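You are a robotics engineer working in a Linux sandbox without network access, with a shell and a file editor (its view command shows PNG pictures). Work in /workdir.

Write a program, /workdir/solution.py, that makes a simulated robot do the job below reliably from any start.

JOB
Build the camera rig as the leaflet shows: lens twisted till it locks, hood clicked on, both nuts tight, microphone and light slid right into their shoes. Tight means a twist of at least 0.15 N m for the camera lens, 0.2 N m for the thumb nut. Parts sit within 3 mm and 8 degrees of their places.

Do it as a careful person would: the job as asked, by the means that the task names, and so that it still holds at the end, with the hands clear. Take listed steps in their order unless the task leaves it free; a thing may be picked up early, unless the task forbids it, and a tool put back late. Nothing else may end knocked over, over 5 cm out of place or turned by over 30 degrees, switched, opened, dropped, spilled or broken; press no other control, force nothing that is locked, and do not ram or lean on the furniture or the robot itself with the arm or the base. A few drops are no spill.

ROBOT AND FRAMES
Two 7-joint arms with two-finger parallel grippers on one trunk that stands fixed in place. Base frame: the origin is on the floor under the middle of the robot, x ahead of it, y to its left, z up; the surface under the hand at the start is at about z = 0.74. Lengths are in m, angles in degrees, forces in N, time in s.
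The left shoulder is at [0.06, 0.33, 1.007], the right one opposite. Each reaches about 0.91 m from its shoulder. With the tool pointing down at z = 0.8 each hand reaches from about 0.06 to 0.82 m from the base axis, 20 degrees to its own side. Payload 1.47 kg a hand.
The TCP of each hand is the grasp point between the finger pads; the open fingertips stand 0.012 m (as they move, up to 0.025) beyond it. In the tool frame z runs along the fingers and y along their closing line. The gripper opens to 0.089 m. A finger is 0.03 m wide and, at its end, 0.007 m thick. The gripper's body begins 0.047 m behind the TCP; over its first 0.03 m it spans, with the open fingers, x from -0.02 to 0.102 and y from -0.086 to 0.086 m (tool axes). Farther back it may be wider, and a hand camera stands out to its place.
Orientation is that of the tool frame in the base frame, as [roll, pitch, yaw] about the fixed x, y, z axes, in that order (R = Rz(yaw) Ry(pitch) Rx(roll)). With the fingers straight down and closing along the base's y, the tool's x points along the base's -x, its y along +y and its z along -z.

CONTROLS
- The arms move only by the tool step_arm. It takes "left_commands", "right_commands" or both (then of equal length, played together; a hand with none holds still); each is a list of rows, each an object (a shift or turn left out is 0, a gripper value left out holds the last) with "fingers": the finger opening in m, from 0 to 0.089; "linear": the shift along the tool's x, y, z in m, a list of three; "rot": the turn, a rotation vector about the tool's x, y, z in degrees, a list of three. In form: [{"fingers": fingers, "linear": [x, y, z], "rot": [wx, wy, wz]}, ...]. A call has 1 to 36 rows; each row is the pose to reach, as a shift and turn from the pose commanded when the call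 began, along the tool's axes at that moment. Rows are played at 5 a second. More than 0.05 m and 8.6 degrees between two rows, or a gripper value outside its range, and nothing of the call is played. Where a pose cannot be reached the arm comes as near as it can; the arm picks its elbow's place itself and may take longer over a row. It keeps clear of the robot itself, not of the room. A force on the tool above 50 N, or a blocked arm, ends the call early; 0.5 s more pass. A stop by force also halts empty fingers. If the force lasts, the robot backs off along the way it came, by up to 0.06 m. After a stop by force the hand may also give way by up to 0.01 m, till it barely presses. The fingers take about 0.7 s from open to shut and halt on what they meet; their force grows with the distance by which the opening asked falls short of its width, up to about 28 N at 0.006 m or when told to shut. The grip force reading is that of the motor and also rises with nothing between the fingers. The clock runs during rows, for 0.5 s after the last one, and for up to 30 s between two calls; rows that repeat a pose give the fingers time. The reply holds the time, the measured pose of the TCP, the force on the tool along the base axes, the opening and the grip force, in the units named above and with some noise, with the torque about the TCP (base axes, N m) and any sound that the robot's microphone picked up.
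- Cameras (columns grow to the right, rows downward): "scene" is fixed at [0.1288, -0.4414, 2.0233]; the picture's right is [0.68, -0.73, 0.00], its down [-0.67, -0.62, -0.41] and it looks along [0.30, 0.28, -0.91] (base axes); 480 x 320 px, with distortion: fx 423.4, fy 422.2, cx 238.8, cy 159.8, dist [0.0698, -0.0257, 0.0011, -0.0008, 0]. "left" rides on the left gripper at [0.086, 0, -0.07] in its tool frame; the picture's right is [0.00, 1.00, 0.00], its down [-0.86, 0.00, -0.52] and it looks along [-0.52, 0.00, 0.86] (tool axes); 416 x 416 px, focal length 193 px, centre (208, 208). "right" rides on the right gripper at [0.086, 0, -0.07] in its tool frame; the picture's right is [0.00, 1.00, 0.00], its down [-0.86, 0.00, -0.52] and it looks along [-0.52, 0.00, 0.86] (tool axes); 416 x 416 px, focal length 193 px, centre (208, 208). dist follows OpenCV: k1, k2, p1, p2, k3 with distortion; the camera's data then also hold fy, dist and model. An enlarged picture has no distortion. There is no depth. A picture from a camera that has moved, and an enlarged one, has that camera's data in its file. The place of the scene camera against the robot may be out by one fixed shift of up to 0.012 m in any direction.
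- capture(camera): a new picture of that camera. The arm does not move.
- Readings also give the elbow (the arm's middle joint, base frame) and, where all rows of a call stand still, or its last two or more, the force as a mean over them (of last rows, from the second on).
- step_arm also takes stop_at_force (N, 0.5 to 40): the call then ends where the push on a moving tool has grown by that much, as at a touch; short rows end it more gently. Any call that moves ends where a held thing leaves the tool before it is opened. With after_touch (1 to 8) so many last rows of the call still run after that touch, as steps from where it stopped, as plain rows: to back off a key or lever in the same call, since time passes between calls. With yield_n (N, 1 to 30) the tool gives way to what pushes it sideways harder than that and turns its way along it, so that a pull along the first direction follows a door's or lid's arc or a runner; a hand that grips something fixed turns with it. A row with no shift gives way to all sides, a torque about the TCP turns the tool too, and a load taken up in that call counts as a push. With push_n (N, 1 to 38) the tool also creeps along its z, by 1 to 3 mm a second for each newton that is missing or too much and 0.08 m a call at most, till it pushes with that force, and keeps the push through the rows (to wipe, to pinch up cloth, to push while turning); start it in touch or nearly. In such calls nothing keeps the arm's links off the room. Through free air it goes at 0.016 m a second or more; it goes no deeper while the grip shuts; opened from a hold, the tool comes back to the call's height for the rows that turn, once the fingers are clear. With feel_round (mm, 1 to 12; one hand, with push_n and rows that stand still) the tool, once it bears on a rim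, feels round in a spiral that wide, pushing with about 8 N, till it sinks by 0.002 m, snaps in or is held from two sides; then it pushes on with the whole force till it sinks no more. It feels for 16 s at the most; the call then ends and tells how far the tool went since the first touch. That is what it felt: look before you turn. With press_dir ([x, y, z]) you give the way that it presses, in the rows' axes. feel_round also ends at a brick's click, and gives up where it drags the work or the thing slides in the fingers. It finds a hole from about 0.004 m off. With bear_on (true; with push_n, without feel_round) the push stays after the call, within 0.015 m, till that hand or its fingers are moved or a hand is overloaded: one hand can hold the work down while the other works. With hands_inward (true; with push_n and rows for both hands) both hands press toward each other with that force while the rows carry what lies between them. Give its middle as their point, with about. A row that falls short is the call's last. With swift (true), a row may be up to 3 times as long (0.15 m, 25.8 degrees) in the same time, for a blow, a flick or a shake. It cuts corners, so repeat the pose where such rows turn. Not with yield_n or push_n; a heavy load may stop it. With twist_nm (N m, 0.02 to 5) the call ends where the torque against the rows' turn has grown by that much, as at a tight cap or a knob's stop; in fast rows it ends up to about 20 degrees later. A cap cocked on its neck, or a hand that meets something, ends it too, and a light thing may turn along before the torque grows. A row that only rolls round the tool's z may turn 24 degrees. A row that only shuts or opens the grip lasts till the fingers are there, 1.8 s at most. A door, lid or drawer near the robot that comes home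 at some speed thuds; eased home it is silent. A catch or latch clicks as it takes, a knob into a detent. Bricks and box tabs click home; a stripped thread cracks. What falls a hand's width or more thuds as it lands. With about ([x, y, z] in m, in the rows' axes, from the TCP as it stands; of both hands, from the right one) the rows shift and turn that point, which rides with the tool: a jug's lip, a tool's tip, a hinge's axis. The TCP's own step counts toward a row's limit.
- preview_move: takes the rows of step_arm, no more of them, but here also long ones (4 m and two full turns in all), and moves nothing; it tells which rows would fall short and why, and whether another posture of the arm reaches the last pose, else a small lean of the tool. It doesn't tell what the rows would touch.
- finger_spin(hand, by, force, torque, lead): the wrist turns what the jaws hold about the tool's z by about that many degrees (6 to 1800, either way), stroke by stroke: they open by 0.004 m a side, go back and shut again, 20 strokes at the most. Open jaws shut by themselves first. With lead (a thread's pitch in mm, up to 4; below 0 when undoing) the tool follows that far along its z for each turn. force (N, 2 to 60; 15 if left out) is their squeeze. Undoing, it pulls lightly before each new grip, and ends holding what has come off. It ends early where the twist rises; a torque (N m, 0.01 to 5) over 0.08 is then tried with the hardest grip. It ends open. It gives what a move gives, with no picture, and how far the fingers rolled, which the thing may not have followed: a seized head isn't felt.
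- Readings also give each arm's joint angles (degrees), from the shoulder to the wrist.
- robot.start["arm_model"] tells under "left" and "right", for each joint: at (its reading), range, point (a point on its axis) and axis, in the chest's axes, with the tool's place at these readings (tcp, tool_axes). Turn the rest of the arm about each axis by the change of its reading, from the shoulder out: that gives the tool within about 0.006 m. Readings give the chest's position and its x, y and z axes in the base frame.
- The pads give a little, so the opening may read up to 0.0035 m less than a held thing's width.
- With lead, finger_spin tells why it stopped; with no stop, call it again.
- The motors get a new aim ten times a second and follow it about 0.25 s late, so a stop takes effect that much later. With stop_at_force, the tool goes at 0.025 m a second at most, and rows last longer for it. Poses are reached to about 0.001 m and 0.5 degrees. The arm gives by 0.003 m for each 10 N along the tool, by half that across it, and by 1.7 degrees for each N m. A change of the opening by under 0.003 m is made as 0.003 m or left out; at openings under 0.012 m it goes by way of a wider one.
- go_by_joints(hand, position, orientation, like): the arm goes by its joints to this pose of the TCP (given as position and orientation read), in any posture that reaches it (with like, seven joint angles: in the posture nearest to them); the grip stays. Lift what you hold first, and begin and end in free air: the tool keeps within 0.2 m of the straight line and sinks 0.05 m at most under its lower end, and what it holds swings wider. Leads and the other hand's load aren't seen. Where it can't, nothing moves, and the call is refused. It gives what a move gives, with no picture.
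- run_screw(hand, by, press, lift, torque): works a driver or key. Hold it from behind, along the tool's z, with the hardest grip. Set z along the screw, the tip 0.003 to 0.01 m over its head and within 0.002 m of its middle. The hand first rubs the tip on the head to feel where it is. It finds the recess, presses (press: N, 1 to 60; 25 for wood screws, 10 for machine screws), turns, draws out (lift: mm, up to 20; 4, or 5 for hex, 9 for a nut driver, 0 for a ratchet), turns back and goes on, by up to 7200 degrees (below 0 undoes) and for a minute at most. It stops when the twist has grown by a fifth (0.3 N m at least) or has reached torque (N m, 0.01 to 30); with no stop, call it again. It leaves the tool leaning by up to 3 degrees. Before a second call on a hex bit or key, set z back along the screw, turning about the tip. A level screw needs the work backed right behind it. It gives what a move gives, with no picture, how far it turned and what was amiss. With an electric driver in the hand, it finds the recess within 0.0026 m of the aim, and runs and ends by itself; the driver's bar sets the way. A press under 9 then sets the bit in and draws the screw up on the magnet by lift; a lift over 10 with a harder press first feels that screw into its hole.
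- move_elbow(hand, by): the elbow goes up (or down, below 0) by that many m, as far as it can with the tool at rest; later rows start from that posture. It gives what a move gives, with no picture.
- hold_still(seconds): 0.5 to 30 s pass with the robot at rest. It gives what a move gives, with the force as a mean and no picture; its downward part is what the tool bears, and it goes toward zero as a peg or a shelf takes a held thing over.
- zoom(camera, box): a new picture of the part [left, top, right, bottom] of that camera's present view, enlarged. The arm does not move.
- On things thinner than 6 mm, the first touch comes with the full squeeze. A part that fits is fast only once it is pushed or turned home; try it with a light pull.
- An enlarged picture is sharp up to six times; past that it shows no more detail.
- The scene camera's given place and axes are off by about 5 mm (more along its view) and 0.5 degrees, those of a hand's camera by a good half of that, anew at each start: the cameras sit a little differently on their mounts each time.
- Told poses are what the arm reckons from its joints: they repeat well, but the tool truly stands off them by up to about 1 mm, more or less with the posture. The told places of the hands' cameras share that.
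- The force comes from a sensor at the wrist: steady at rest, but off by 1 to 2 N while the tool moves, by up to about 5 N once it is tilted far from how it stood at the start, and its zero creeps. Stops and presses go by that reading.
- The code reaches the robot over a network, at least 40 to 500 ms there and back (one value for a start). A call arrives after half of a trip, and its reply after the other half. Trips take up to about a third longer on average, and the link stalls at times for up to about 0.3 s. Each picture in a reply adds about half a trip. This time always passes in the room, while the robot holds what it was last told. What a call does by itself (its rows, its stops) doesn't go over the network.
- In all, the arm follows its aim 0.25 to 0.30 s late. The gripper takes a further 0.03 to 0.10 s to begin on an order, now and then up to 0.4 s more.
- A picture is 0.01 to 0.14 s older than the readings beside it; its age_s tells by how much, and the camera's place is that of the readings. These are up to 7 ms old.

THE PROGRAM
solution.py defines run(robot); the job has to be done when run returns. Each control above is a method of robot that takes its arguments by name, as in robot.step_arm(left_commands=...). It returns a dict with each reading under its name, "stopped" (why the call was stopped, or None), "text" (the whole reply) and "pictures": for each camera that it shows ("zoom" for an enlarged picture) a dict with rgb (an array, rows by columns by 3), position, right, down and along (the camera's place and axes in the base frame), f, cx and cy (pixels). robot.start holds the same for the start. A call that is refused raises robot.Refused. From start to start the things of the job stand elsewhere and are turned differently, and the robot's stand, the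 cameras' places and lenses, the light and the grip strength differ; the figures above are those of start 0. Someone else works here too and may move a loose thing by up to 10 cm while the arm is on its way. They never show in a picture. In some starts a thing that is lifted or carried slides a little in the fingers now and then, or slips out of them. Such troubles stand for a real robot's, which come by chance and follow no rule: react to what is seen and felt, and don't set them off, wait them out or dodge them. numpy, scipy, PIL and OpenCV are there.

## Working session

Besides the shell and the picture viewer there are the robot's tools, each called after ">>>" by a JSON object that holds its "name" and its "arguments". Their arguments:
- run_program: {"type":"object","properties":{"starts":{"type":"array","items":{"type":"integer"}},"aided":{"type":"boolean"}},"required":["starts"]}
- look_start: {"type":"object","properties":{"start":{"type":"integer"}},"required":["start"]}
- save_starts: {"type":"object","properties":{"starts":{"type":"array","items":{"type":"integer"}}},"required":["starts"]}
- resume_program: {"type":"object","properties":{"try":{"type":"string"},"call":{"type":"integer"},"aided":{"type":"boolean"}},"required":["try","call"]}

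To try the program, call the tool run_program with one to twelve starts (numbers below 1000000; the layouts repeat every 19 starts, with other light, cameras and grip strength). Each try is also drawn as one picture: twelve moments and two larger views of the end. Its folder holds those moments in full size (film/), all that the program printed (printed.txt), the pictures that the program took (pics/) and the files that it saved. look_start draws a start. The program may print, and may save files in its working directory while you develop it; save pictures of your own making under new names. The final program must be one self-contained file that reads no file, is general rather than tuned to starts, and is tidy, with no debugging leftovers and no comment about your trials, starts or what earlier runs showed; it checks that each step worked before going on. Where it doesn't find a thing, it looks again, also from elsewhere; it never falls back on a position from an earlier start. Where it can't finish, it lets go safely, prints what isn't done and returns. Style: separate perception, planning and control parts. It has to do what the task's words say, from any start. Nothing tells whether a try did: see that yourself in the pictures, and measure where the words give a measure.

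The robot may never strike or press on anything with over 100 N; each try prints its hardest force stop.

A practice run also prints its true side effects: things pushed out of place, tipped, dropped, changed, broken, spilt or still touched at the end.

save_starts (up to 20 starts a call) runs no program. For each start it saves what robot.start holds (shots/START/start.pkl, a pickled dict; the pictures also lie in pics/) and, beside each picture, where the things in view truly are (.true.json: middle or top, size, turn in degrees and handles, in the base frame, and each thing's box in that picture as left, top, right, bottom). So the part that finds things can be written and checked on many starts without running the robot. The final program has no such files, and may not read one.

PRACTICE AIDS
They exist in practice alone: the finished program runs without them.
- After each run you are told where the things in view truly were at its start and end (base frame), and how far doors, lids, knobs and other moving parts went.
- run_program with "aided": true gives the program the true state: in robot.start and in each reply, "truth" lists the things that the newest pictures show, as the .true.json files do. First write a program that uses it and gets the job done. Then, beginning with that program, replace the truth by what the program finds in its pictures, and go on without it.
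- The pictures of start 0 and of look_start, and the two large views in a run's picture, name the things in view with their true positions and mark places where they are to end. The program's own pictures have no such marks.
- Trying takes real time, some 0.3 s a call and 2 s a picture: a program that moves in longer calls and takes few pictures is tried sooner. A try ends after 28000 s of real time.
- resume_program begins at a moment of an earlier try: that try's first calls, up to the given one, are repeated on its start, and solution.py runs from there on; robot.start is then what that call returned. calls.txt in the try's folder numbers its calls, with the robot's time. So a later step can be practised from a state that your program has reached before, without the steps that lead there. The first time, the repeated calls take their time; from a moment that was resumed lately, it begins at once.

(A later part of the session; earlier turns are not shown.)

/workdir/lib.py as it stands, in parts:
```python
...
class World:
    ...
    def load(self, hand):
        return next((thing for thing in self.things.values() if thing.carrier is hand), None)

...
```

>>> {"name": "run_program", "arguments": {"starts": [37,21,24,25,26,32,33,34], "aided": true}}

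```text
start 37: the program ran to its end; ended at 1606 s after 653 calls; force stops 0; side effects: rig mic is still touched; picture: runs/043_start37/film.png
truly, at the start (base frame, m): rig base middle [0.679, -0.043, 0.793], turned -84.0 degrees; video camera middle [0.532, 0.03, 0.765], turned -104.0 degrees; battery pack middle [0.472, -0.259, 0.765], turned 46.0 degrees; top bar middle [0.793, 0.034, 0.762], turned -90.0 degrees; wooden grip middle [0.657, -0.215, 0.777], turned -153.0 degrees; wooden grip middle [0.763, 0.197, 0.777], turned 77.0 degrees; shotgun microphone middle [0.468, 0.165, 0.758], turned 56.0 degrees; video light middle [0.551, -0.308, 0.77], turned 63.0 degrees; amber filter middle [0.77, -0.243, 0.774], turned -76.0 degrees; camera lens middle [0.433, 0.047, 0.764], turned 153.0 degrees; lens hood middle [0.54, -0.114, 0.751], turned -69.0 degrees; thumb nut middle [0.693, 0.191, 0.747], turned 80.0 degrees; thumb nut middle [0.574, 0.14, 0.747], turned 71.0 degrees; large sail middle [0.505, -0.408, 0.784], turned -90.0 degrees
truly, at the end (base frame, m): rig base middle [0.684, -0.043, 0.793], turned -85.0 degrees; video camera middle [0.664, -0.045, 0.787], turned -85.0 degrees; battery pack middle [0.716, -0.04, 0.778], turned 95.0 degrees; top bar middle [0.667, -0.044, 0.835], turned -85.0 degrees; wooden grip middle [0.676, -0.153, 0.79], turned -157.0 degrees; shotgun microphone middle [0.613, 0.022, 0.977], turned 95.0 degrees; video light middle [0.551, -0.308, 0.77], turned 63.0 degrees; amber filter middle [0.77, -0.243, 0.774], turned -76.0 degrees; camera lens middle [0.62, -0.048, 0.786], turned 95.0 degrees; lens hood middle [0.592, -0.051, 0.786], turned 95.0 degrees; thumb nut middle [0.658, 0.063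, 0.843], turned 64.0 degrees; thumb nut middle [0.676, -0.152, 0.843], turned 109.0 degrees; filter block middle [0.769, -0.243, 0.749], turned -76.0 degrees; rig leaflet middle [0.947, -0.074, 0.873], turned -90.0 degrees; bar rest middle [0.793, 0.034, 0.747], turned -90.0 degrees; long mast middle [0.67, -0.415, 0.813], turned -90.0 degrees
hood: it slipped
left grip: it slipped
right nut: it slipped
microphone: it slipped
microphone: the microphone is not where it was
microphone: the microphone is not where it was
microphone: the microphone did not meet the bar
microphone: the microphone did not meet the bar
microphone: the microphone did not meet the bar
GAVE UP giving up on the microphone
real 1911 cpu 254

start 21: the program ran to its end; ended at 1411 s after 592 calls; force stops 0; side effects: none; picture: runs/043_start21/film.png
truly, at the start (base frame, m): rig base middle [0.6, -0.029, 0.793], turned 88.0 degrees; video camera middle [0.417, 0.074, 0.765], turned -174.0 degrees; battery pack middle [0.477, -0.161, 0.765], turned 2.0 degrees; top bar middle [0.747, -0.1, 0.762], turned -91.0 degrees; wooden grip middle [0.35, 0.155, 0.777], turned 114.0 degrees; wooden grip middle [0.459, 0.164, 0.777], turned 64.0 degrees; shotgun microphone middle [0.373, 0.242, 0.758], turned 6.0 degrees; video light middle [0.5, -0.214, 0.77], turned 17.0 degrees; amber filter middle [0.577, -0.246, 0.774], turned -98.0 degrees; camera lens middle [0.398, -0.024, 0.764], turned 0.0 degrees; lens hood middle [0.377, -0.228, 0.751], turned 44.0 degrees; thumb nut middle [0.543, 0.177, 0.747], turned -97.0 degrees; thumb nut middle [0.6, 0.153, 0.747], turned -100.0 degrees; large sail middle [0.455, -0.358, 0.784], turned -90.0 degrees; large sail middle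 [0.455, -0.413, 0.784], turned -90.0 degrees; filter block middle [0.576, -0.246, 0.749], turned -98.0 degrees
truly, at the end (base frame, m): rig base middle [0.606, -0.029, 0.793], turned -94.0 degrees; video camera middle [0.586, -0.028, 0.787], turned -94.0 degrees; battery pack middle [0.639, -0.031, 0.778], turned 86.0 degrees; top bar middle [0.589, -0.028, 0.835], turned -95.0 degrees; wooden grip middle [0.581, -0.136, 0.79], turned 107.0 degrees; wooden grip middle [0.597, 0.079, 0.79], turned 62.0 degrees; shotgun microphone middle [0.6, 0.019, 0.854], turned -95.0 degrees; video light middle [0.596, -0.077, 0.866], turned -94.0 degrees; amber filter middle [0.609, -0.292, 0.752], turned 170.0 degrees; camera lens middle [0.542, -0.024, 0.786], turned 86.0 degrees; lens hood middle [0.514, -0.022, 0.786], turned -94.0 degrees; thumb nut middle [0.597, 0.08, 0.843], turned -139.0 degrees; thumb nut middle [0.581, -0.136, 0.843], turned -94.0 degrees; large sail middle [0.455, -0.358, 0.784], turned -90.0 degrees; large sail middle [0.455, -0.413, 0.784], turned -90.0 degrees; large sail middle [0.455, -0.468, 0.784], turned -90.0 degrees
hood: it slipped
left nut: it slipped
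filter: it slipped
filter: there is no place to set the filter down
filter: there is no place to set the filter down
filter: there is no place to set the filter down
filter: there is no place to set the filter down
filter: there is no place to set the filter down
GAVE UP giving up on the filter
real 1852 cpu 222

start 24: the program ran to its end; ended at 737 s after 373 calls; force stops 0; side effects: none; picture: runs/043_start24/film.png
truly, at the start (base frame, m): rig base middle [0.714, -0.074, 0.793], turned -87.0 degrees; video camera middle [0.522, -0.031, 0.765], turned -98.0 degrees; battery pack middle [0.834, -0.331, 0.765], turned -103.0 degrees; top bar middle [0.835, -0.111, 0.762], turned -93.0 degrees; wooden grip middle [0.612, -0.132, 0.777], turned 6.0 degrees; wooden grip middle [0.619, -0.016, 0.777], turned 92.0 degrees; shotgun microphone middle [0.503, 0.097, 0.758], turned -43.0 degrees; video light middle [0.591, -0.329, 0.77], turned 14.0 degrees; amber filter middle [0.704, -0.303, 0.774], turned -111.0 degrees; camera lens middle [0.546, -0.141, 0.764], turned -92.0 degrees; lens hood middle [0.522, -0.255, 0.751], turned 164.0 degrees; thumb nut middle [0.585, 0.077, 0.747], turned 48.0 degrees; thumb nut middle [0.58, 0.186, 0.747], turned 171.0 degrees; large sail middle [0.555, -0.458, 0.784], turned -90.0 degrees; large sail middle [0.555, -0.513, 0.784], turned -90.0 degrees; filter block middle [0.703, -0.303, 0.749], turned -111.0 degrees
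truly, at the end (base frame, m): rig base middle [0.716, -0.078, 0.793], turned -89.0 degrees; video camera middle [0.695, -0.078, 0.787], turned -89.0 degrees; battery pack middle [0.748, -0.077, 0.778], turned -89.0 degrees; top bar middle [0.699, -0.079, 0.835], turned -89.0 degrees; wooden grip middle [0.701, -0.186, 0.79], turned 38.0 degrees; wooden grip middle [0.697, 0.03, 0.79], turned 97.0 degrees; shotgun microphone middle [0.503, 0.097, 0.758], turned -43.0 degrees; video light middle [0.591, -0.329, 0.77], turned 14.0 degrees; amber filter middle [0.704, -0.303, 0.774], turned -111.0 degrees; camera lens middle [0.651, -0.079, 0.786], turned 91.0 degrees; lens hood middle [0.623, -0.079, 0.786], turned -89.0 degrees; thumb nut middle [0.585, 0.077, 0.747], turned 48.0 degrees; thumb nut middle [0.58, 0.186, 0.747], turned 171.0 degrees; filter block middle [0.703, -0.303, 0.749], turned -111.0 degrees; bar rest middle [0.835, -0.111, 0.747], turned -93.0 degrees; rig leaflet middle [0.997, -0.1, 0.873], turned -88.0 degrees
hood: it slipped
left nut: there is no place to set the left nut down
left nut: there is no place to set the left nut down
left nut: there is no place to set the left nut down
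left nut: there is no place to set the left nut down
left nut: there is no place to set the left nut down
left nut: there is no place to set the left nut down
GAVE UP giving up on the left nut
real 995 cpu 268

start 25: the program ran to its end; ended at 1357 s after 504 calls; force stops 0; side effects: none; picture: runs/043_start25/film.png
truly, at the start (base frame, m): rig base middle [0.681, -0.04, 0.793], turned -92.0 degrees; video camera middle [0.512, 0.036, 0.765], turned 153.0 degrees; battery pack middle [0.412, -0.228, 0.765], turned -108.0 degrees; top bar middle [0.795, -0.034, 0.762], turned -95.0 degrees; wooden grip middle [0.584, -0.059, 0.777], turned 115.0 degrees; wooden grip middle [0.778, 0.135, 0.777], turned -164.0 degrees; shotgun microphone middle [0.432, 0.177, 0.758], turned -78.0 degrees; video light middle [0.585, -0.301, 0.77], turned -65.0 degrees; amber filter middle [0.696, -0.315, 0.774], turned -102.0 degrees; camera lens middle [0.49, -0.084, 0.764], turned -87.0 degrees; lens hood middle [0.562, -0.17, 0.751], turned -38.0 degrees; thumb nut middle [0.679, 0.182, 0.747], turned -78.0 degrees; thumb nut middle [0.544, 0.15, 0.747], turned 52.0 degrees; large sail middle [0.505, -0.408, 0.784], turned -90.0 degrees; large sail middle [0.505, -0.463, 0.784], turned -90.0 degrees; long mast middle [0.67, -0.415, 0.813], turned -90.0 degrees
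truly, at the end (base frame, m): rig base middle [0.686, -0.041, 0.793], turned -93.0 degrees; video camera middle [0.665, -0.039, 0.787], turned -93.0 degrees; battery pack middle [0.718, -0.042, 0.778], turned -93.0 degrees; top bar middle [0.669, -0.04, 0.835], turned -93.0 degrees; wooden grip middle [0.662, -0.147, 0.79], turned 112.0 degrees; wooden grip middle [0.675, 0.068, 0.79], turned -168.0 degrees; shotgun microphone middle [0.458, 0.238, 0.752], turned -17.0 degrees; video light middle [0.585, -0.301, 0.77], turned -65.0 degrees; amber filter middle [0.696, -0.315, 0.774], turned -102.0 degrees; camera lens middle [0.621, -0.037, 0.786], turned 87.0 degrees; lens hood middle [0.592, -0.035, 0.786], turned -93.0 degrees; thumb nut middle [0.674, 0.068, 0.843], turned -108.0 degrees; thumb nut middle [0.662, -0.148, 0.843], turned 27.0 degrees; large sail middle [0.505, -0.408, 0.784], turned -90.0 degrees; large sail middle [0.505, -0.463, 0.784], turned -90.0 degrees; large sail middle [0.505, -0.518, 0.784], turned -90.0 degrees
lens: the lens did not catch in its mount
microphone: it slipped
microphone: there is no place to set the microphone down
microphone: there is no place to set the microphone down
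microphone: there is no place to set the microphone down
microphone: there is no place to set the microphone down
microphone: there is no place to set the microphone down
GAVE UP giving up on the microphone
real 2723 cpu 1229

start 26: the program ran to its end; ended at 1544 s after 655 calls; force stops 0; side effects: none; picture: runs/043_start26/film.png
truly, at the start (base frame, m): rig base middle [0.638, -0.124, 0.793], turned -90.0 degrees; video camera middle [0.404, -0.023, 0.765], turned -117.0 degrees; battery pack middle [0.523, -0.116, 0.765], turned 146.0 degrees; top bar middle [0.745, -0.01, 0.762], turned -92.0 degrees; wooden grip middle [0.4, 0.144, 0.777], turned -146.0 degrees; wooden grip middle [0.574, 0.108, 0.777], turned 152.0 degrees; shotgun microphone middle [0.397, 0.086, 0.758], turned 97.0 degrees; video light middle [0.479, -0.316, 0.77], turned -80.0 degrees; amber filter middle [0.559, -0.316, 0.774], turned -58.0 degrees; camera lens middle [0.437, -0.139, 0.764], turned 157.0 degrees; lens hood middle [0.39, -0.346, 0.751], turned 59.0 degrees; thumb nut middle [0.518, 0.05, 0.747], turned 87.0 degrees; thumb nut middle [0.499, 0.152, 0.747], turned -71.0 degrees; filter block middle [0.558, -0.317, 0.749], turned -58.0 degrees; large sail middle [0.455, -0.458, 0.784], turned -90.0 degrees; large sail middle [0.455, -0.513, 0.784], turned -90.0 degrees
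truly, at the end (base frame, m): rig base middle [0.636, -0.127, 0.793], turned -92.0 degrees; video camera middle [0.615, -0.126, 0.787], turned -92.0 degrees; battery pack middle [0.668, -0.128, 0.778], turned 88.0 degrees; top bar middle [0.618, -0.126, 0.835], turned -93.0 degrees; wooden grip middle [0.623, -0.018, 0.79], turned -149.0 degrees; wooden grip middle [0.614, -0.234, 0.79], turned 179.0 degrees; shotgun microphone middle [0.628, -0.079, 0.854], turned -93.0 degrees; video light middle [0.626, -0.175, 0.866], turned -92.0 degrees; amber filter middle [0.603, -0.289, 0.742], turned -48.0 degrees; camera lens middle [0.571, -0.124, 0.786], turned 88.0 degrees; lens hood middle [0.543, -0.123, 0.786], turned -92.0 degrees; thumb nut middle [0.614, -0.234, 0.843], turned 96.0 degrees; thumb nut middle [0.623, -0.018, 0.843], turned -107.0 degrees; large sail middle [0.455, -0.458, 0.784], turned -90.0 degrees; filter block middle [0.559, -0.318, 0.749], turned -58.0 degrees; large sail middle [0.455, -0.513, 0.784], turned -90.0 degrees
hood: the hood is not where it was
left nut: it slipped
microphone: it slipped
light: it slipped
review lost ['filter']
filter: it slipped
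filter: there is no place to set the filter down
filter: there is no place to set the filter down
filter: there is no place to set the filter down
filter: there is no place to set the filter down
filter: there is no place to set the filter down
GAVE UP giving up on the filter
real 1942 cpu 273

start 32: the program ran to its end; ended at 1548 s after 640 calls; force stops 0; side effects: none; picture: runs/043_start32/film.png
truly, at the start (base frame, m): rig base middle [0.667, -0.11, 0.793], turned -90.0 degrees; video camera middle [0.442, -0.02, 0.765], turned -91.0 degrees; battery pack middle [0.766, -0.238, 0.765], turned 104.0 degrees; top bar middle [0.791, -0.048, 0.762], turned -87.0 degrees; wooden grip middle [0.715, 0.128, 0.777], turned 78.0 degrees; wooden grip middle [0.566, 0.019, 0.777], turned -65.0 degrees; shotgun microphone middle [0.488, 0.08, 0.758], turned -75.0 degrees; video light middle [0.56, -0.282, 0.77], turned -52.0 degrees; amber filter middle [0.726, -0.358, 0.774], turned -79.0 degrees; camera lens middle [0.532, -0.12, 0.764], turned 50.0 degrees; lens hood middle [0.438, -0.212, 0.751], turned 11.0 degrees; thumb nut middle [0.656, 0.057, 0.747], turned -2.0 degrees; thumb nut middle [0.597, 0.134, 0.747], turned 96.0 degrees
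truly, at the end (base frame, m): rig base middle [0.67, -0.11, 0.793], turned -90.0 degrees; video camera middle [0.65, -0.11, 0.787], turned -90.0 degrees; battery pack middle [0.702, -0.11, 0.778], turned -90.0 degrees; top bar middle [0.653, -0.11, 0.835], turned -90.0 degrees; wooden grip middle [0.653, -0.002, 0.79], turned 82.0 degrees; wooden grip middle [0.652, -0.217, 0.79], turned -96.0 degrees; shotgun microphone middle [0.66, -0.062, 0.854], turned -90.0 degrees; video light middle [0.663, -0.158, 0.866], turned -90.0 degrees; amber filter middle [0.725, -0.278, 0.742], turned -81.0 degrees; camera lens middle [0.606, -0.11, 0.786], turned 90.0 degrees; lens hood middle [0.578, -0.109, 0.786], turned -90.0 degrees; thumb nut middle [0.652, -0.218, 0.843], turned -43.0 degrees; thumb nut middle [0.653, -0.002, 0.843], turned 71.0 degrees; large sail middle [0.505, -0.459, 0.784], turned -90.0 degrees; large sail middle [0.505, -0.514, 0.784], turned -90.0 degrees; long mast middle [0.67, -0.465, 0.813], turned -90.0 degrees
right nut: the right nut is not where it was
right nut: there is no place to set the right nut down
microphone: it slipped
light: it slipped
filter: it slipped
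filter: there is no place to set the filter down
filter: there is no place to set the filter down
filter: there is no place to set the filter down
filter: there is no place to set the filter down
filter: there is no place to set the filter down
GAVE UP giving up on the filter
real 1942 cpu 279

start 33: the program ran to its end; ended at 2595 s after 540 calls; force stops 0; side effects: none; picture: runs/043_start33/film.png
truly, at the start (base frame, m): rig base middle [0.618, -0.102, 0.793], turned -93.0 degrees; video camera middle [0.415, -0.022, 0.765], turned -145.0 degrees; battery pack middle [0.398, -0.296, 0.765], turned 37.0 degrees; top bar middle [0.737, -0.138, 0.762], turned -98.0 degrees; wooden grip middle [0.467, 0.081, 0.777], turned 89.0 degrees; wooden grip middle [0.713, 0.103, 0.777], turned 124.0 degrees; shotgun microphone middle [0.368, 0.1, 0.758], turned 8.0 degrees; video light middle [0.476, -0.31, 0.77], turned 61.0 degrees; amber filter middle [0.727, -0.331, 0.774], turned -115.0 degrees; camera lens middle [0.364, -0.138, 0.764], turned -96.0 degrees; lens hood middle [0.498, -0.134, 0.751], turned -86.0 degrees; thumb nut middle [0.591, 0.067, 0.747], turned 123.0 degrees; thumb nut middle [0.468, 0.156, 0.747], turned -123.0 degrees
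truly, at the end (base frame, m): rig base middle [0.624, -0.109, 0.793], turned -98.0 degrees; video camera middle [0.604, -0.106, 0.787], turned -98.0 degrees; battery pack middle [0.657, -0.114, 0.778], turned 82.0 degrees; top bar middle [0.607, -0.107, 0.835], turned -99.0 degrees; wooden grip middle [0.591, -0.214, 0.79], turned 79.0 degrees; wooden grip middle [0.622, 0.0, 0.79], turned 146.0 degrees; shotgun microphone middle [0.368, 0.1, 0.758], turned 8.0 degrees; video light middle [0.476, -0.31, 0.77], turned 61.0 degrees; amber filter middle [0.727, -0.331, 0.774], turned -115.0 degrees; camera lens middle [0.561, -0.1, 0.786], turned 82.0 degrees; lens hood middle [0.532, -0.096, 0.786], turned -98.0 degrees; thumb nut middle [0.505, 0.02, 0.747], turned 122.0 degrees; thumb nut middle [0.623, 0.0, 0.843], turned 42.0 degrees; bar rest middle [0.737, -0.138, 0.747], turned -98.0 degrees; large sail middle [0.455, -0.459, 0.784], turned -90.0 degrees; rig leaflet middle [0.895, -0.077, 0.873], turned -91.0 degrees
lens: the lens did not catch in its mount
bar: the bar did not go into its place
left nut: it slipped
left nut: the fingers lost what they were turning
left nut: the left nut did not come tight
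left nut: the fingers lost what they were turning
left nut: the left nut did not come tight
left nut: the left nut did not come tight
GAVE UP giving up on the left nut
real 3994 cpu 175

start 34: the program ran to its end; ended at 2753 s after 530 calls; force stops 0; side effects: none; picture: runs/043_start34/film.png
truly, at the start (base frame, m): rig base middle [0.622, -0.112, 0.793], turned -91.0 degrees; video camera middle [0.426, -0.021, 0.765], turned -47.0 degrees; battery pack middle [0.558, -0.442, 0.765], turned -69.0 degrees; top bar middle [0.741, -0.068, 0.762], turned -96.0 degrees; wooden grip middle [0.412, 0.157, 0.777], turned 176.0 degrees; wooden grip middle [0.607, 0.084, 0.777], turned -108.0 degrees; shotgun microphone middle [0.408, 0.085, 0.758], turned -83.0 degrees; video light middle [0.486, -0.283, 0.77], turned -107.0 degrees; amber filter middle [0.585, -0.321, 0.774], turned -102.0 degrees; camera lens middle [0.4, -0.131, 0.764], turned -98.0 degrees; lens hood middle [0.408, -0.33, 0.751], turned -151.0 degrees; thumb nut middle [0.544, 0.099, 0.747], turned -8.0 degrees; thumb nut middle [0.592, 0.15, 0.747], turned -163.0 degrees; large sail middle [0.455, -0.458, 0.784], turned -90.0 degrees; filter block middle [0.584, -0.321, 0.749], turned -102.0 degrees; large sail middle [0.455, -0.513, 0.784], turned -90.0 degrees
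truly, at the end (base frame, m): rig base middle [0.626, -0.116, 0.793], turned -92.0 degrees; video camera middle [0.606, -0.114, 0.787], turned -92.0 degrees; battery pack middle [0.659, -0.117, 0.778], turned 88.0 degrees; top bar middle [0.608, -0.116, 0.835], turned -93.0 degrees; wooden grip middle [0.613, -0.007, 0.79], turned 174.0 degrees; wooden grip middle [0.604, -0.223, 0.79], turned -50.0 degrees; shotgun microphone middle [0.408, 0.085, 0.758], turned -83.0 degrees; video light middle [0.486, -0.283, 0.77], turned -107.0 degrees; amber filter middle [0.585, -0.321, 0.774], turned -102.0 degrees; camera lens middle [0.562, -0.112, 0.786], turned 87.0 degrees; lens hood middle [0.534, -0.111, 0.785], turned -93.0 degrees; thumb nut middle [0.43, -0.066, 0.747], turned -67.0 degrees; thumb nut middle [0.613, -0.007, 0.843], turned 41.0 degrees; bar rest middle [0.741, -0.068, 0.747], turned -96.0 degrees; large sail middle [0.455, -0.458, 0.784], turned -90.0 degrees; large sail middle [0.455, -0.513, 0.784], turned -90.0 degrees
hood: it slipped
left nut: it slipped
left nut: the left nut did not come tight
left nut: the left nut did not come tight
left nut: the left nut did not come tight
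left nut: the left nut did not come tight
left nut: the fingers lost what they were turning
GAVE UP giving up on the left nut
real 4119 cpu 160
```

```bash
cd /workdir; for r in 33 34; do grep -n -E "DROP|truly|find |##|plan |TILT|finger_spin" runs/043_start$r/log.txt | sed -n '/DROP left nut/,$p' | head -24 | cut -c1-260; echo; done; grep -E "DROP left|truly.*nut|finger_spin" runs/043_start{21,26,37}/log.txt | cut -c1-250
```

```text
572:DROP left nut [516.48 100.1  838.28] in base [-197.7  -122.59   99.18]
574:## left nut: it slipped
591:       truly left nut [([0.505, 0.02, 0.747], 122.0, 0), ([0.556, 0.103, 0.747], -74.0, 180)]
592:       find left nut 0.91 (array([556.11, 104.68, 739.43]), 0, np.float64(1.0))
593:       plan left nut [('right', 'tilt 0', 'tcp', array([ 0.  ,  0.  , 28.27]), 'gap 45'), ('right', 'tilt 0', 'tcp', array([ 0.  ,  0.  , 28.27]), 'gap 36')] False
598:       locate left nut moved 2.6 mm 0.0 deg [0.96] err[ 0.  -0.9 -0.2] TILT 0 true 180 
601:       locate left nut moved 0.2 mm 0.0 deg [0.92] err[ 0.1 -0.8 -0.3] TILT 0 true 180 
606:       locate_held left nut moved 0.6 mm 0.7 deg [1.0] err[-0.5 -1.1 -0. ] TILT 1 true 179 
616:       locate_held left nut moved 0.8 mm 0.5 deg [0.99] err[-0.7 -0.4 -0.3] TILT 1 true 180 
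622:       locate_held left nut moved 0.2 mm 0.3 deg [0.97] err[-1.4 -0.6  0.1] TILT 0 true 179 
626:474 t984 screw_on><genexpr>>spin finger_spin {'by': 900, 'torque': 0.35, 'lead': 1.15}  r [612.5   0.3 867.1] F[ 0.66  0.4  -0.59] g38.4  ['fingers rolled: 900.0', 'strokes: 6']
627:475 t1044 screw_on><genexpr>>spin finger_spin {'by': 900, 'torque': 0.35, 'lead': 1.15}  r [611.   -0.9 870. ] F[ 1.08  0.78 -0.54] g38.4  ['fingers rolled: 900.0', 'strokes: 7']
628:476 t1095 screw_on><genexpr>>spin finger_spin {'by': 900, 'torque': 0.35, 'lead': 1.15}  r [607.6   5.6 875.6] F[0.5  1.08 1.2 ] g0.0 the grip shut on nothing ['fingers rolled: 670.0', 'strokes: 5']
631:## left nut: the fingers lost what they were turning
638:       locate_seated left nut moved 1.7 mm 0.3 deg [0.98] err[-0.7  1.7 -0.1] TILT 0 true 180 [0.88 1.48 0.33]
642:487 t1174 screw_on><genexpr>>spin finger_spin {'by': 900, 'torque': 0.35, 'lead': 1.15}  l [615.6  -0.1 864.2] F[-0.25 -0.29 -0.13] g39.9  ['fingers rolled: 900.0', 'strokes: 6']
643:488 t1234 screw_on><genexpr>>spin finger_spin {'by': 900, 'torque': 0.35, 'lead': 1.15}  l [616.    0.5 863.7] F[ 0.08 -0.48  0.04] g38.4  ['fingers rolled: 900.0', 'strokes: 6']
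644:489 t1293 screw_on><genexpr>>spin finger_spin {'by': 900, 'torque': 0.35, 'lead': 1.15}  l [615.2  -0.8 865.2] F[ 0.03 -0.26  0.15] g38.0  ['fingers rolled: 900.0', 'strokes: 6']
645:490 t1352 screw_on><genexpr>>spin finger_spin {'by': 900, 'torque': 0.35, 'lead': 1.15}  l [616.9  -0.3 866.8] F[-0.06 -0.28 -0.16] g38.4  ['fingers rolled: 900.0', 'strokes: 6']
646:491 t1411 screw_on><genexpr>>spin finger_spin {'by': 900, 'torque': 0.35, 'lead': 1.15}  l [616.1  -0.1 868.1] F[-0.05 -0.35 -0.05] g38.4  ['fingers rolled: 900.0', 'strokes: 6']
647:492 t1470 screw_on><genexpr>>spin finger_spin {'by': 900, 'torque': 0.35, 'lead': 1.15}  l [616.2  -0.7 871.4] F[ 0.09 -0.75 -0.12] g38.0  ['fingers rolled: 900.0', 'strokes: 6']
650:## left nut: the left nut did not come tight
656:       locate_seated left nut moved 0.3 mm 0.6 deg [0.91] err[-0.1  1.4  0.4] TILT 0 true 180 [-0.07  0.23  0.61]
660:502 t1546 screw_on><genexpr>>spin finger_spin {'by': 900, 'torque': 0.35, 'lead': 1.15}  l [615.9   0.4 864.4] F[ 0.33 -0.74 -0.38] g39.9  ['fingers rolled: 900.0', 'strokes: 7']

521:DROP left nut [597.75 113.73 827.04] in base [-226.11  -41.03   87.1 ]
523:## left nut: it slipped
539:       truly left nut [([0.544, 0.099, 0.747], -8.0, 0), ([0.569, 0.09, 0.747], 61.0, 180)]
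540:       find left nut 0.93 (array([569.21,  89.2 , 740.13]), 0, np.float64(1.0))
541:       plan left nut None None
563:       plan left nut [('right', 'tilt 0', 'tcp', array([ 0.  ,  0.  , 28.27]), 'gap 45'), ('right', 'tilt 0', 'tcp', array([ 0.  ,  0.  , 28.27]), 'gap 36')] False
568:       locate left nut moved 1.0 mm 0.0 deg [0.93] err[ 0.7 -0.1  0.5] TILT 0 true 180 
571:       locate left nut moved 0.7 mm 0.0 deg [0.91] err[1.  0.3 1. ] TILT 0 true 180 
576:       locate_held left nut moved 1.1 mm 0.3 deg [1.0] err[1.4 0.  1.5] TILT 0 true 180 
585:       locate_held left nut moved 0.4 mm 0.2 deg [0.99] err[1.1 0.1 0.8] TILT 0 true 180 
591:       locate_held left nut moved 0.1 mm 0.1 deg [0.98] err[1.  0.1 0.6] TILT 0 true 180 
614:459 t941 screw_on><genexpr>>spin finger_spin {'by': 900, 'torque': 0.35, 'lead': 1.15}  r [614.8  -5.8 866.4] F[ 0.9   0.94 -0.8 ] g38.2  ['fingers rolled: 900.0', 'strokes: 7']
615:460 t1002 screw_on><genexpr>>spin finger_spin {'by': 900, 'torque': 0.35, 'lead': 1.15}  r [614.9  -5.9 866.8] F[ 0.91  0.95 -0.83] g38.2  ['fingers rolled: 900.0', 'strokes: 7']
616:461 t1062 screw_on><genexpr>>spin finger_spin {'by': 900, 'torque': 0.35, 'lead': 1.15}  r [614.7  -6.4 868.1] F[ 0.41  0.96 -0.57] g38.2  ['fingers rolled: 900.0', 'strokes: 7']
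617:462 t1122 screw_on><genexpr>>spin finger_spin {'by': 900, 'torque': 0.35, 'lead': 1.15}  r [614.2  -5.8 870. ] F[ 0.94  1.02 -0.64] g38.2  ['fingers rolled: 900.0', 'strokes: 7']
618:463 t1183 screw_on><genexpr>>spin finger_spin {'by': 900, 'torque': 0.35, 'lead': 1.15}  r [615.1  -5.1 871.8] F[ 1.05  1.   -0.74] g38.2  ['fingers rolled: 900.0', 'strokes: 7']
619:464 t1245 screw_on><genexpr>>spin finger_spin {'by': 900, 'torque': 0.35, 'lead': 1.15}  r [615.8  -5.8 871.8] F[ 1.12  1.07 -0.54] g38.2  ['fingers rolled: 880.0', 'strokes: 6']
622:## left nut: the left nut did not come tight
630:       locate_seated left nut moved 0.4 mm 0.7 deg [0.97] err[-0.  -1.5  1. ] TILT 0 true 180 [0.4  0.22 0.73]
634:476 t1328 screw_on><genexpr>>spin finger_spin {'by': 900, 'torque': 0.35, 'lead': 1.15}  l [614.3  -4.9 865. ] F[-0.73  0.2   0.37] g40.6  ['fingers rolled: 900.0', 'strokes: 6']
635:477 t1388 screw_on><genexpr>>spin finger_spin {'by': 900, 'torque': 0.35, 'lead': 1.15}  l [614.6  -5.7 866.5] F[-0.86  0.14 -0.2 ] g40.6  ['fingers rolled: 900.0', 'strokes: 6']
636:478 t1448 screw_on><genexpr>>spin finger_spin {'by': 900, 'torque': 0.35, 'lead': 1.15}  l [615.1  -5.3 869.8] F[-0.69 -0.16 -0.24] g38.2  ['fingers rolled: 900.0', 'strokes: 6']
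637:479 t1508 screw_on><genexpr>>spin finger_spin {'by': 900, 'torque': 0.35, 'lead': 1.15}  l [615.4  -5.7 871.6] F[-0.61 -0.06  0.12] g38.2  ['fingers rolled: 900.0', 'strokes: 6']
638:480 t1568 screw_on><genexpr>>spin finger_spin {'by': 900, 'torque': 0.35, 'lead': 1.15}  l [615.   -4.9 872.2] F[-0.42 -0.12  0.15] g38.2  ['fingers rolled: 800.0', 'strokes: 5']

runs/043_start21/log.txt:DROP left nut [559.82 146.09 853.97] in base [-171.22  -59.2   115.53]
runs/043_start21/log.txt:       truly left nut [([0.609, 0.231, 0.747], -113.0, 0), ([0.413, 0.068, 0.747], -69.0, 0)]
runs/043_start21/log.txt:452 t920 screw_on><genexpr>>spin finger_spin {'by': 900, 'torque': 0.35, 'lead': 1.15}  l [597.1  78.8 868.5] F[ 0.18  0.27 -0.12] g40.0  ['fingers rolled: 900.0', 'strokes: 6']
runs/043_start21/log.txt:453 t980 screw_on><genexpr>>spin finger_spin {'by': 900, 'torque': 0.35, 'lead': 1.15}  l [597.7  79.3 865.5] F[ 0.24  0.36 -0.18] g38.4  ['fingers rolled: 900.0', 'strokes: 6']
runs/043_start21/log.txt:454 t1015 screw_on><genexpr>>spin finger_spin {'by': 900, 'torque': 0.35, 'lead': 1.15}  l [597.2  78.9 865.2] F[ 0.    0.51 -0.01] g38.4 the twist at the wrist rose to the torque asked for ['fingers rolled: 373.0', 'strokes:
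runs/043_start21/log.txt:483 t1130 screw_on><genexpr>>spin finger_spin {'by': 900, 'torque': 0.35, 'lead': 1.15}  r [ 580.2 -135.8  867.3] F[0.37 0.29 0.28] g38.1  ['fingers rolled: 900.0', 'strokes: 7']
runs/043_start21/log.txt:484 t1191 screw_on><genexpr>>spin finger_spin {'by': 900, 'torque': 0.35, 'lead': 1.15}  r [ 580.8 -135.8  863.9] F[ 0.27 -0.09  0.29] g38.1  ['fingers rolled: 900.0', 'strokes: 7']
runs/043_start21/log.txt:485 t1228 screw_on><genexpr>>spin finger_spin {'by': 900, 'torque': 0.35, 'lead': 1.15}  r [ 581.3 -135.7  862.9] F[ 0.23 -0.15  0.36] g38.4 the twist at the wrist rose to the torque asked for ['fingers rolled: 386.0', 'strok
runs/043_start26/log.txt:DROP left nut [508.89 138.33 809.35] in base [-260.35 -138.72   68.62]
runs/043_start26/log.txt:       truly left nut [([0.518, 0.05, 0.747], 87.0, 0), ([0.506, 0.135, 0.747], -83.0, 0)]
runs/043_start26/log.txt:405 t841 screw_on><genexpr>>spin finger_spin {'by': 900, 'torque': 0.35, 'lead': 1.15}  r [623.4 -17.3 870.1] F[-0.56 -0.69  0.06] g40.5  ['fingers rolled: 900.0', 'strokes: 6']
runs/043_start26/log.txt:406 t902 screw_on><genexpr>>spin finger_spin {'by': 900, 'torque': 0.35, 'lead': 1.15}  r [624.  -17.4 867.2] F[-0.69 -0.55  0.03] g38.3  ['fingers rolled: 900.0', 'strokes: 6']
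runs/043_start26/log.txt:407 t937 screw_on><genexpr>>spin finger_spin {'by': 900, 'torque': 0.35, 'lead': 1.15}  r [623.4 -18.7 865.8] F[-0.52 -0.56 -0.06] g38.3 the twist at the wrist rose to the torque asked for ['fingers rolled: 343.0', 'strokes: 
runs/043_start26/log.txt:440 t1054 screw_on><genexpr>>spin finger_spin {'by': 900, 'torque': 0.35, 'lead': 1.15}  r [ 614.1 -234.   870.4] F[-0.6  -0.51 -0.27] g39.2  ['fingers rolled: 900.0', 'strokes: 7']
runs/043_start26/log.txt:441 t1116 screw_on><genexpr>>spin finger_spin {'by': 900, 'torque': 0.35, 'lead': 1.15}  r [ 614.  -234.3  866.4] F[-0.23 -0.37 -0.27] g38.3  ['fingers rolled: 900.0', 'strokes: 7']
runs/043_start26/log.txt:442 t1153 screw_on><genexpr>>spin finger_spin {'by': 900, 'torque': 0.35, 'lead': 1.15}  r [ 613.7 -234.2  865.1] F[-0.39 -0.47 -0.39] g38.3 the twist at the wrist rose to the torque asked for ['fingers rolled: 385.0', 'strok
runs/043_start37/log.txt:419 t921 screw_on><genexpr>>spin finger_spin {'by': 900, 'torque': 0.35, 'lead': 1.15}  l [657.8  63.  868.4] F[-0.4  -0.43  0.61] g40.3  ['fingers rolled: 900.0', 'strokes: 6']
runs/043_start37/log.txt:420 t982 screw_on><genexpr>>spin finger_spin {'by': 900, 'torque': 0.35, 'lead': 1.15}  l [658.5  63.1 865.4] F[-0.76 -0.14  0.59] g38.4  ['fingers rolled: 900.0', 'strokes: 6']
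runs/043_start37/log.txt:421 t1018 screw_on><genexpr>>spin finger_spin {'by': 900, 'torque': 0.35, 'lead': 1.15}  l [658.5  63.9 864. ] F[-0.23 -0.69  0.58] g38.4 the twist at the wrist rose to the torque asked for ['fingers rolled: 375.0', 'strokes:
runs/043_start37/log.txt:       truly right nut [([0.658, 0.063, 0.843], 64.0, 0), ([0.544, 0.116, 0.752], 168.0, 90)]
runs/043_start37/log.txt:495 t1204 screw_on><genexpr>>spin finger_spin {'by': 900, 'torque': 0.35, 'lead': 1.15}  r [ 676.4 -152.1  869. ] F[-0.05 -0.02 -0.18] g38.4  ['fingers rolled: 900.0', 'strokes: 6']
runs/043_start37/log.txt:496 t1264 screw_on><genexpr>>spin finger_spin {'by': 900, 'torque': 0.35, 'lead': 1.15}  r [ 676.5 -151.5  865.3] F[-0.45  0.   -0.14] g38.4  ['fingers rolled: 900.0', 'strokes: 6']
runs/043_start37/log.txt:497 t1300 screw_on><genexpr>>spin finger_spin {'by': 900, 'torque': 0.35, 'lead': 1.15}  r [ 675.9 -153.7  864.8] F[-0.29  0.04 -0.25] g38.4 the twist at the wrist rose to the torque asked for ['fingers rolled: 365.0', 'strok
```

```bash
cd /workdir; sed -n 620,627p runs/043_start33/log.txt | cut -c1-200; sed -n 589,614p runs/043_start34/log.txt | cut -c1-170 | tail -12; echo; grep -B7 "^452 " runs/043_start21/log.txt | cut -c1-200; grep -h -E "truly hood" runs/043*/log.txt | cut -c1-150; grep -h "locate_seated hood" runs/043*/log.txt | cut -c1-150; ls runs/043_start33/pics | grep -E "^4[4-7]" | tr '\n' ' '; cat dev/mo.py
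```

```text
470 t924 sight>views_of>look zoom    
       locate_rig base moved 0.2 mm 0.2 deg [0.78] err[-0.8 -0.4  1.2] 
       locate_held left nut moved 0.2 mm 0.3 deg [0.97] err[-1.4 -0.6  0.1] TILT 0 true 179 
471 t929 cpu4.4 screw_on>lined_up>settle    r [612.9  -0.1 878.9] F[ 0.8  0.7 -0.5] g25.2  
472 t930 screw_on>tap_in>settle    r [612.8  -0.  877.9] F[ 0.7  0.7 -0.5] g25.2  
473 t933 screw_on>tap_in>touch  {'stop_at_force': 4}  r [612.7   0.4 865.9] F[ 0.8  0.7 -0.7] g25.2  
474 t984 screw_on><genexpr>>spin finger_spin {'by': 900, 'torque': 0.35, 'lead': 1.15}  r [612.5   0.3 867.1] F[ 0.66  0.4  -0.59] g38.4  ['fingers rolled: 900.0', 'strokes: 6']
475 t1044 screw_on><genexpr>>spin finger_spin {'by': 900, 'torque': 0.35, 'lead': 1.15}  r [611.   -0.9 870. ] F[ 1.08  0.78 -0.54] g38.4  ['fingers rolled: 900.0', 'strokes: 7']
448 t866 screw_on>tap_in>settle    r [617.1  -3.7 879.3] F[ 0.6  0.9 -0.8] g25.4  
449 t866 screw_on>tap_in>settle    r [617.1  -3.8 879.2] F[ 0.8  0.9 -0.8] g25.4  
450 t868 screw_on>tap_in>settle    r [615.9  -3.3 880. ] F[ 0.8  0.9 -0.8] g25.4  
451 t870 screw_on>tap_in>touch  {'stop_at_force': 4}  r [616.4  -4.  875. ] F[ 0.6  0.2 -0.8] g25.4 stopped in row 9 (right hand): changed by as much as was asked 
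452 t871 tap_in>gl>glide    r [616.2  -3.7 880.9] F[ 1.1  0.7 -0.8] g25.4  
453 t872 screw_on>tap_in>settle    r [616.1  -5.7 880.9] F[ 0.9  0.9 -0.7] g25.4  
454 t874 screw_on>tap_in>settle    r [616.1  -5.7 879.3] F[ 0.7  0.8 -0.6] g25.4  
455 t874 screw_on>tap_in>settle    r [616.1  -5.7 879.3] F[ 0.9  1.  -0.7] g25.4  
456 t878 screw_on>tap_in>touch  {'stop_at_force': 4}  r [615.8  -5.2 868.4] F[2.4 3.3 0. ] g25.4  
457 t880 screw_on>relax>nudge    r [616.6  -4.8 867.7] F[-0.45  1.31 -1.12] g25.4  
458 t881 screw_on>relax>nudge    r [616.5  -4.9 867.5] F[ 0.28  1.19 -0.64] g25.4  
459 t941 screw_on><genexpr>>spin finger_spin {'by': 900, 'torque': 0.35, 'lead': 1.15}  r [614.8  -5.8 866.4] F[ 0.9   0.94 -0.8 ] g38.2  ['fingers rolled: 900.0', 'strok

445 t861 cpu1.8 screw_on>lined_up>settle    l [597.9  80.1 878.1] F[ 0.5 -0.1  0. ] g26.7  
446 t862 screw_on>lined_up>settle    l [597.5  81.5 877.9] F[ 0.3 -0.2 -0.2] g26.7  
447 t863 screw_on>lined_up>settle    l [597.9  79.8 878. ] F[ 0.3  0.  -0.2] g26.7  
448 t864 screw_on>tap_in>settle    l [597.8  80.1 876.7] F[ 0.2  0.  -0.4] g26.7  
449 t866 screw_on>tap_in>settle    l [597.5  81.4 876.8] F[ 0.  -0.1 -0.3] g26.7  
450 t866 screw_on>tap_in>settle    l [597.8  80.2 876.7] F[0.1 0.  0. ] g26.7  
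451 t869 screw_on>tap_in>touch  {'stop_at_force': 4}  l [598.1  79.7 870.8] F[ 0.1 -0.4  0.3] g26.4 stopped in row 10 (left hand): changed by as much as was asked 
452 t920 screw_on><genexpr>>spin finger_spin {'by': 900, 'torque': 0.35, 'lead': 1.15}  l [597.1  78.8 868.5] F[ 0.18  0.27 -0.12] g40.0  ['fingers rolled: 900.0', 'strokes: 6']
       truly hood [([0.473, -0.128, 0.751], 50.0, 0), ([0.473, -0.128, 0.751], 50.0, 0)]
       truly hood [([0.614, -0.079, 0.768], -87.0, 90), ([0.614, -0.079, 0.768], -87.0, 90)]
       truly hood [([0.39, -0.261, 0.751], 60.0, 0), ([0.39, -0.261, 0.751], 60.0, 0)]
       truly hood [([0.551, -0.006, 0.759], 156.0, 164), ([0.551, -0.006, 0.759], 156.0, 164)]
       truly hood [([0.516, -0.109, 0.751], -96.0, 0), ([0.516, -0.109, 0.751], -96.0, 0)]
       locate_seated hood moved 0.1 mm 0.3 deg [0.87] err[ 0.4  1.3 -0.5] [0.07 0.06 0.32]
       locate_seated hood moved 0.4 mm 0.9 deg [0.91] err[-0.7 -0.1  0.7] [-0.22  0.2   0.87]
       locate_seated hood moved 0.1 mm 0.3 deg [0.9] err[1.7 0.6 0.3] [0.12 0.03 0.26]
       locate_seated hood moved 0.2 mm 0.3 deg [0.9] err[-1.2 -2.3  0.4] [0.16 0.04 0.28]
       locate_seated hood moved 0.6 mm 0.6 deg [0.87] err[ 0.9  0.  -0.4] [-0.01  0.52  0.55]
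       locate_seated hood moved 0.1 mm 0.2 deg [0.89] err[ 0.3  1.8 -0.1] [0.11 0.04 0.2 ]
       locate_seated hood moved 0.2 mm 0.5 deg [0.93] err[-0.9 -1.1  0.3] [-0.04  0.15  0.51]
       locate_seated hood moved 0.4 mm 0.4 deg [0.92] err[ 0.9 -1.4  0.3] [0.02 0.32 0.37]
440_zoom.json 440_zoom.png 446_zoom.json 446_zoom.png 447_zoom.json 447_zoom.png 450_zoom.json 450_zoom.png 451_zoom.json 451_zoom.png 464_zoom.json 464_zoom.png 465_zoom.json 465_zoom.png 472_zoom.json 472_zoom.png 474_zoom.json 474_zoom.png 478_zoom.json 478_zoom.png import sys,glob,cv2,numpy as np
# montage: run prefix, then call numbers or patterns
d=sorted(glob.glob('/workdir/runs/%s*'%sys.argv[1]))[0]
fs=[]
for p in sys.argv[2:]:
    f=sorted(glob.glob(d+'/ov/%s*'%p)) if not p.startswith(('film','pics')) else sorted(glob.glob(d+'/'+p+'*.png'))
    fs+=f[-1:]
ims=[]
for f in fs:
    im=cv2.imread(f); s=480/im.shape[0]; im=cv2.resize(im,None,fx=s,fy=s,interpolation=cv2.INTER_AREA)
    cv2.putText(im,f.split('/')[-1][:-4],(4,14),0,0.45,(0,255,255),1); ims.append(im)
rows=[];cur=[]
for im in ims:
    if sum(i.shape[1] for i in cur)+im.shape[1]>1450 and cur: rows.append(cur);cur=[]
    cur.append(im)
rows.append(cur)
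W=max(sum(i.shape[1] for i in r) for r in rows)
out=np.vstack([np.pad(np.hstack(r),((0,0),(0,W-sum(i.shape[1] for i in r)),(0,0))) for r in rows])
cv2.imwrite('/workdir/pics/m.png',out)
```

```bash
cd /workdir; ls runs/043_start33/ov | grep nut | head; ls runs/043_start21/ov | grep nut | head -12; python3 - <<'EOF'
import pickle,glob,cv2,numpy as np
ims=[]
for r in ('043_start33','043_start34','043_start21'):
    fs=[f for f in sorted(glob.glob(f'/workdir/runs/{r}/fit/*_locate.pkl')) if 'nut' in pickle.load(open(f,'rb'))['thing']]
    for f in fs[-2:] if r!='043_start21' else fs[:4:3]:
        d=pickle.load(open(f,'rb')); im=cv2.imdecode(d['views'][0][0],1)[...,::-1].copy()
        cv2.putText(im,r[4:]+' '+str([u.get('tilt') for k,u in d['truth'] if k=='nut']),(4,14),0,0.5,(0,255,255),1); ims.append(cv2.resize(im,(400,400)))
cv2.imwrite('/workdir/pics/m.png',np.vstack([np.hstack(ims[:3]),np.hstack(ims[3:6])]))
EOF
```

```text
141_locate_right_nut.jpg
143_locate_right_nut.jpg
147_locate_held_right_nut.jpg
153_locate_right_nut.jpg
423_locate_left_nut.jpg
425_locate_left_nut.jpg
429_locate_held_left_nut.jpg
453_locate_left_nut.jpg
455_locate_left_nut.jpg
459_locate_held_left_nut.jpg
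154_locate_right_nut.jpg
156_locate_right_nut.jpg
160_locate_held_right_nut.jpg
166_locate_right_nut.jpg
400_locate_left_nut.jpg
402_locate_left_nut.jpg
406_locate_held_left_nut.jpg
428_locate_left_nut.jpg
430_locate_left_nut.jpg
434_locate_held_left_nut.jpg
440_locate_held_left_nut.jpg
444_locate_held_left_nut.jpg
```

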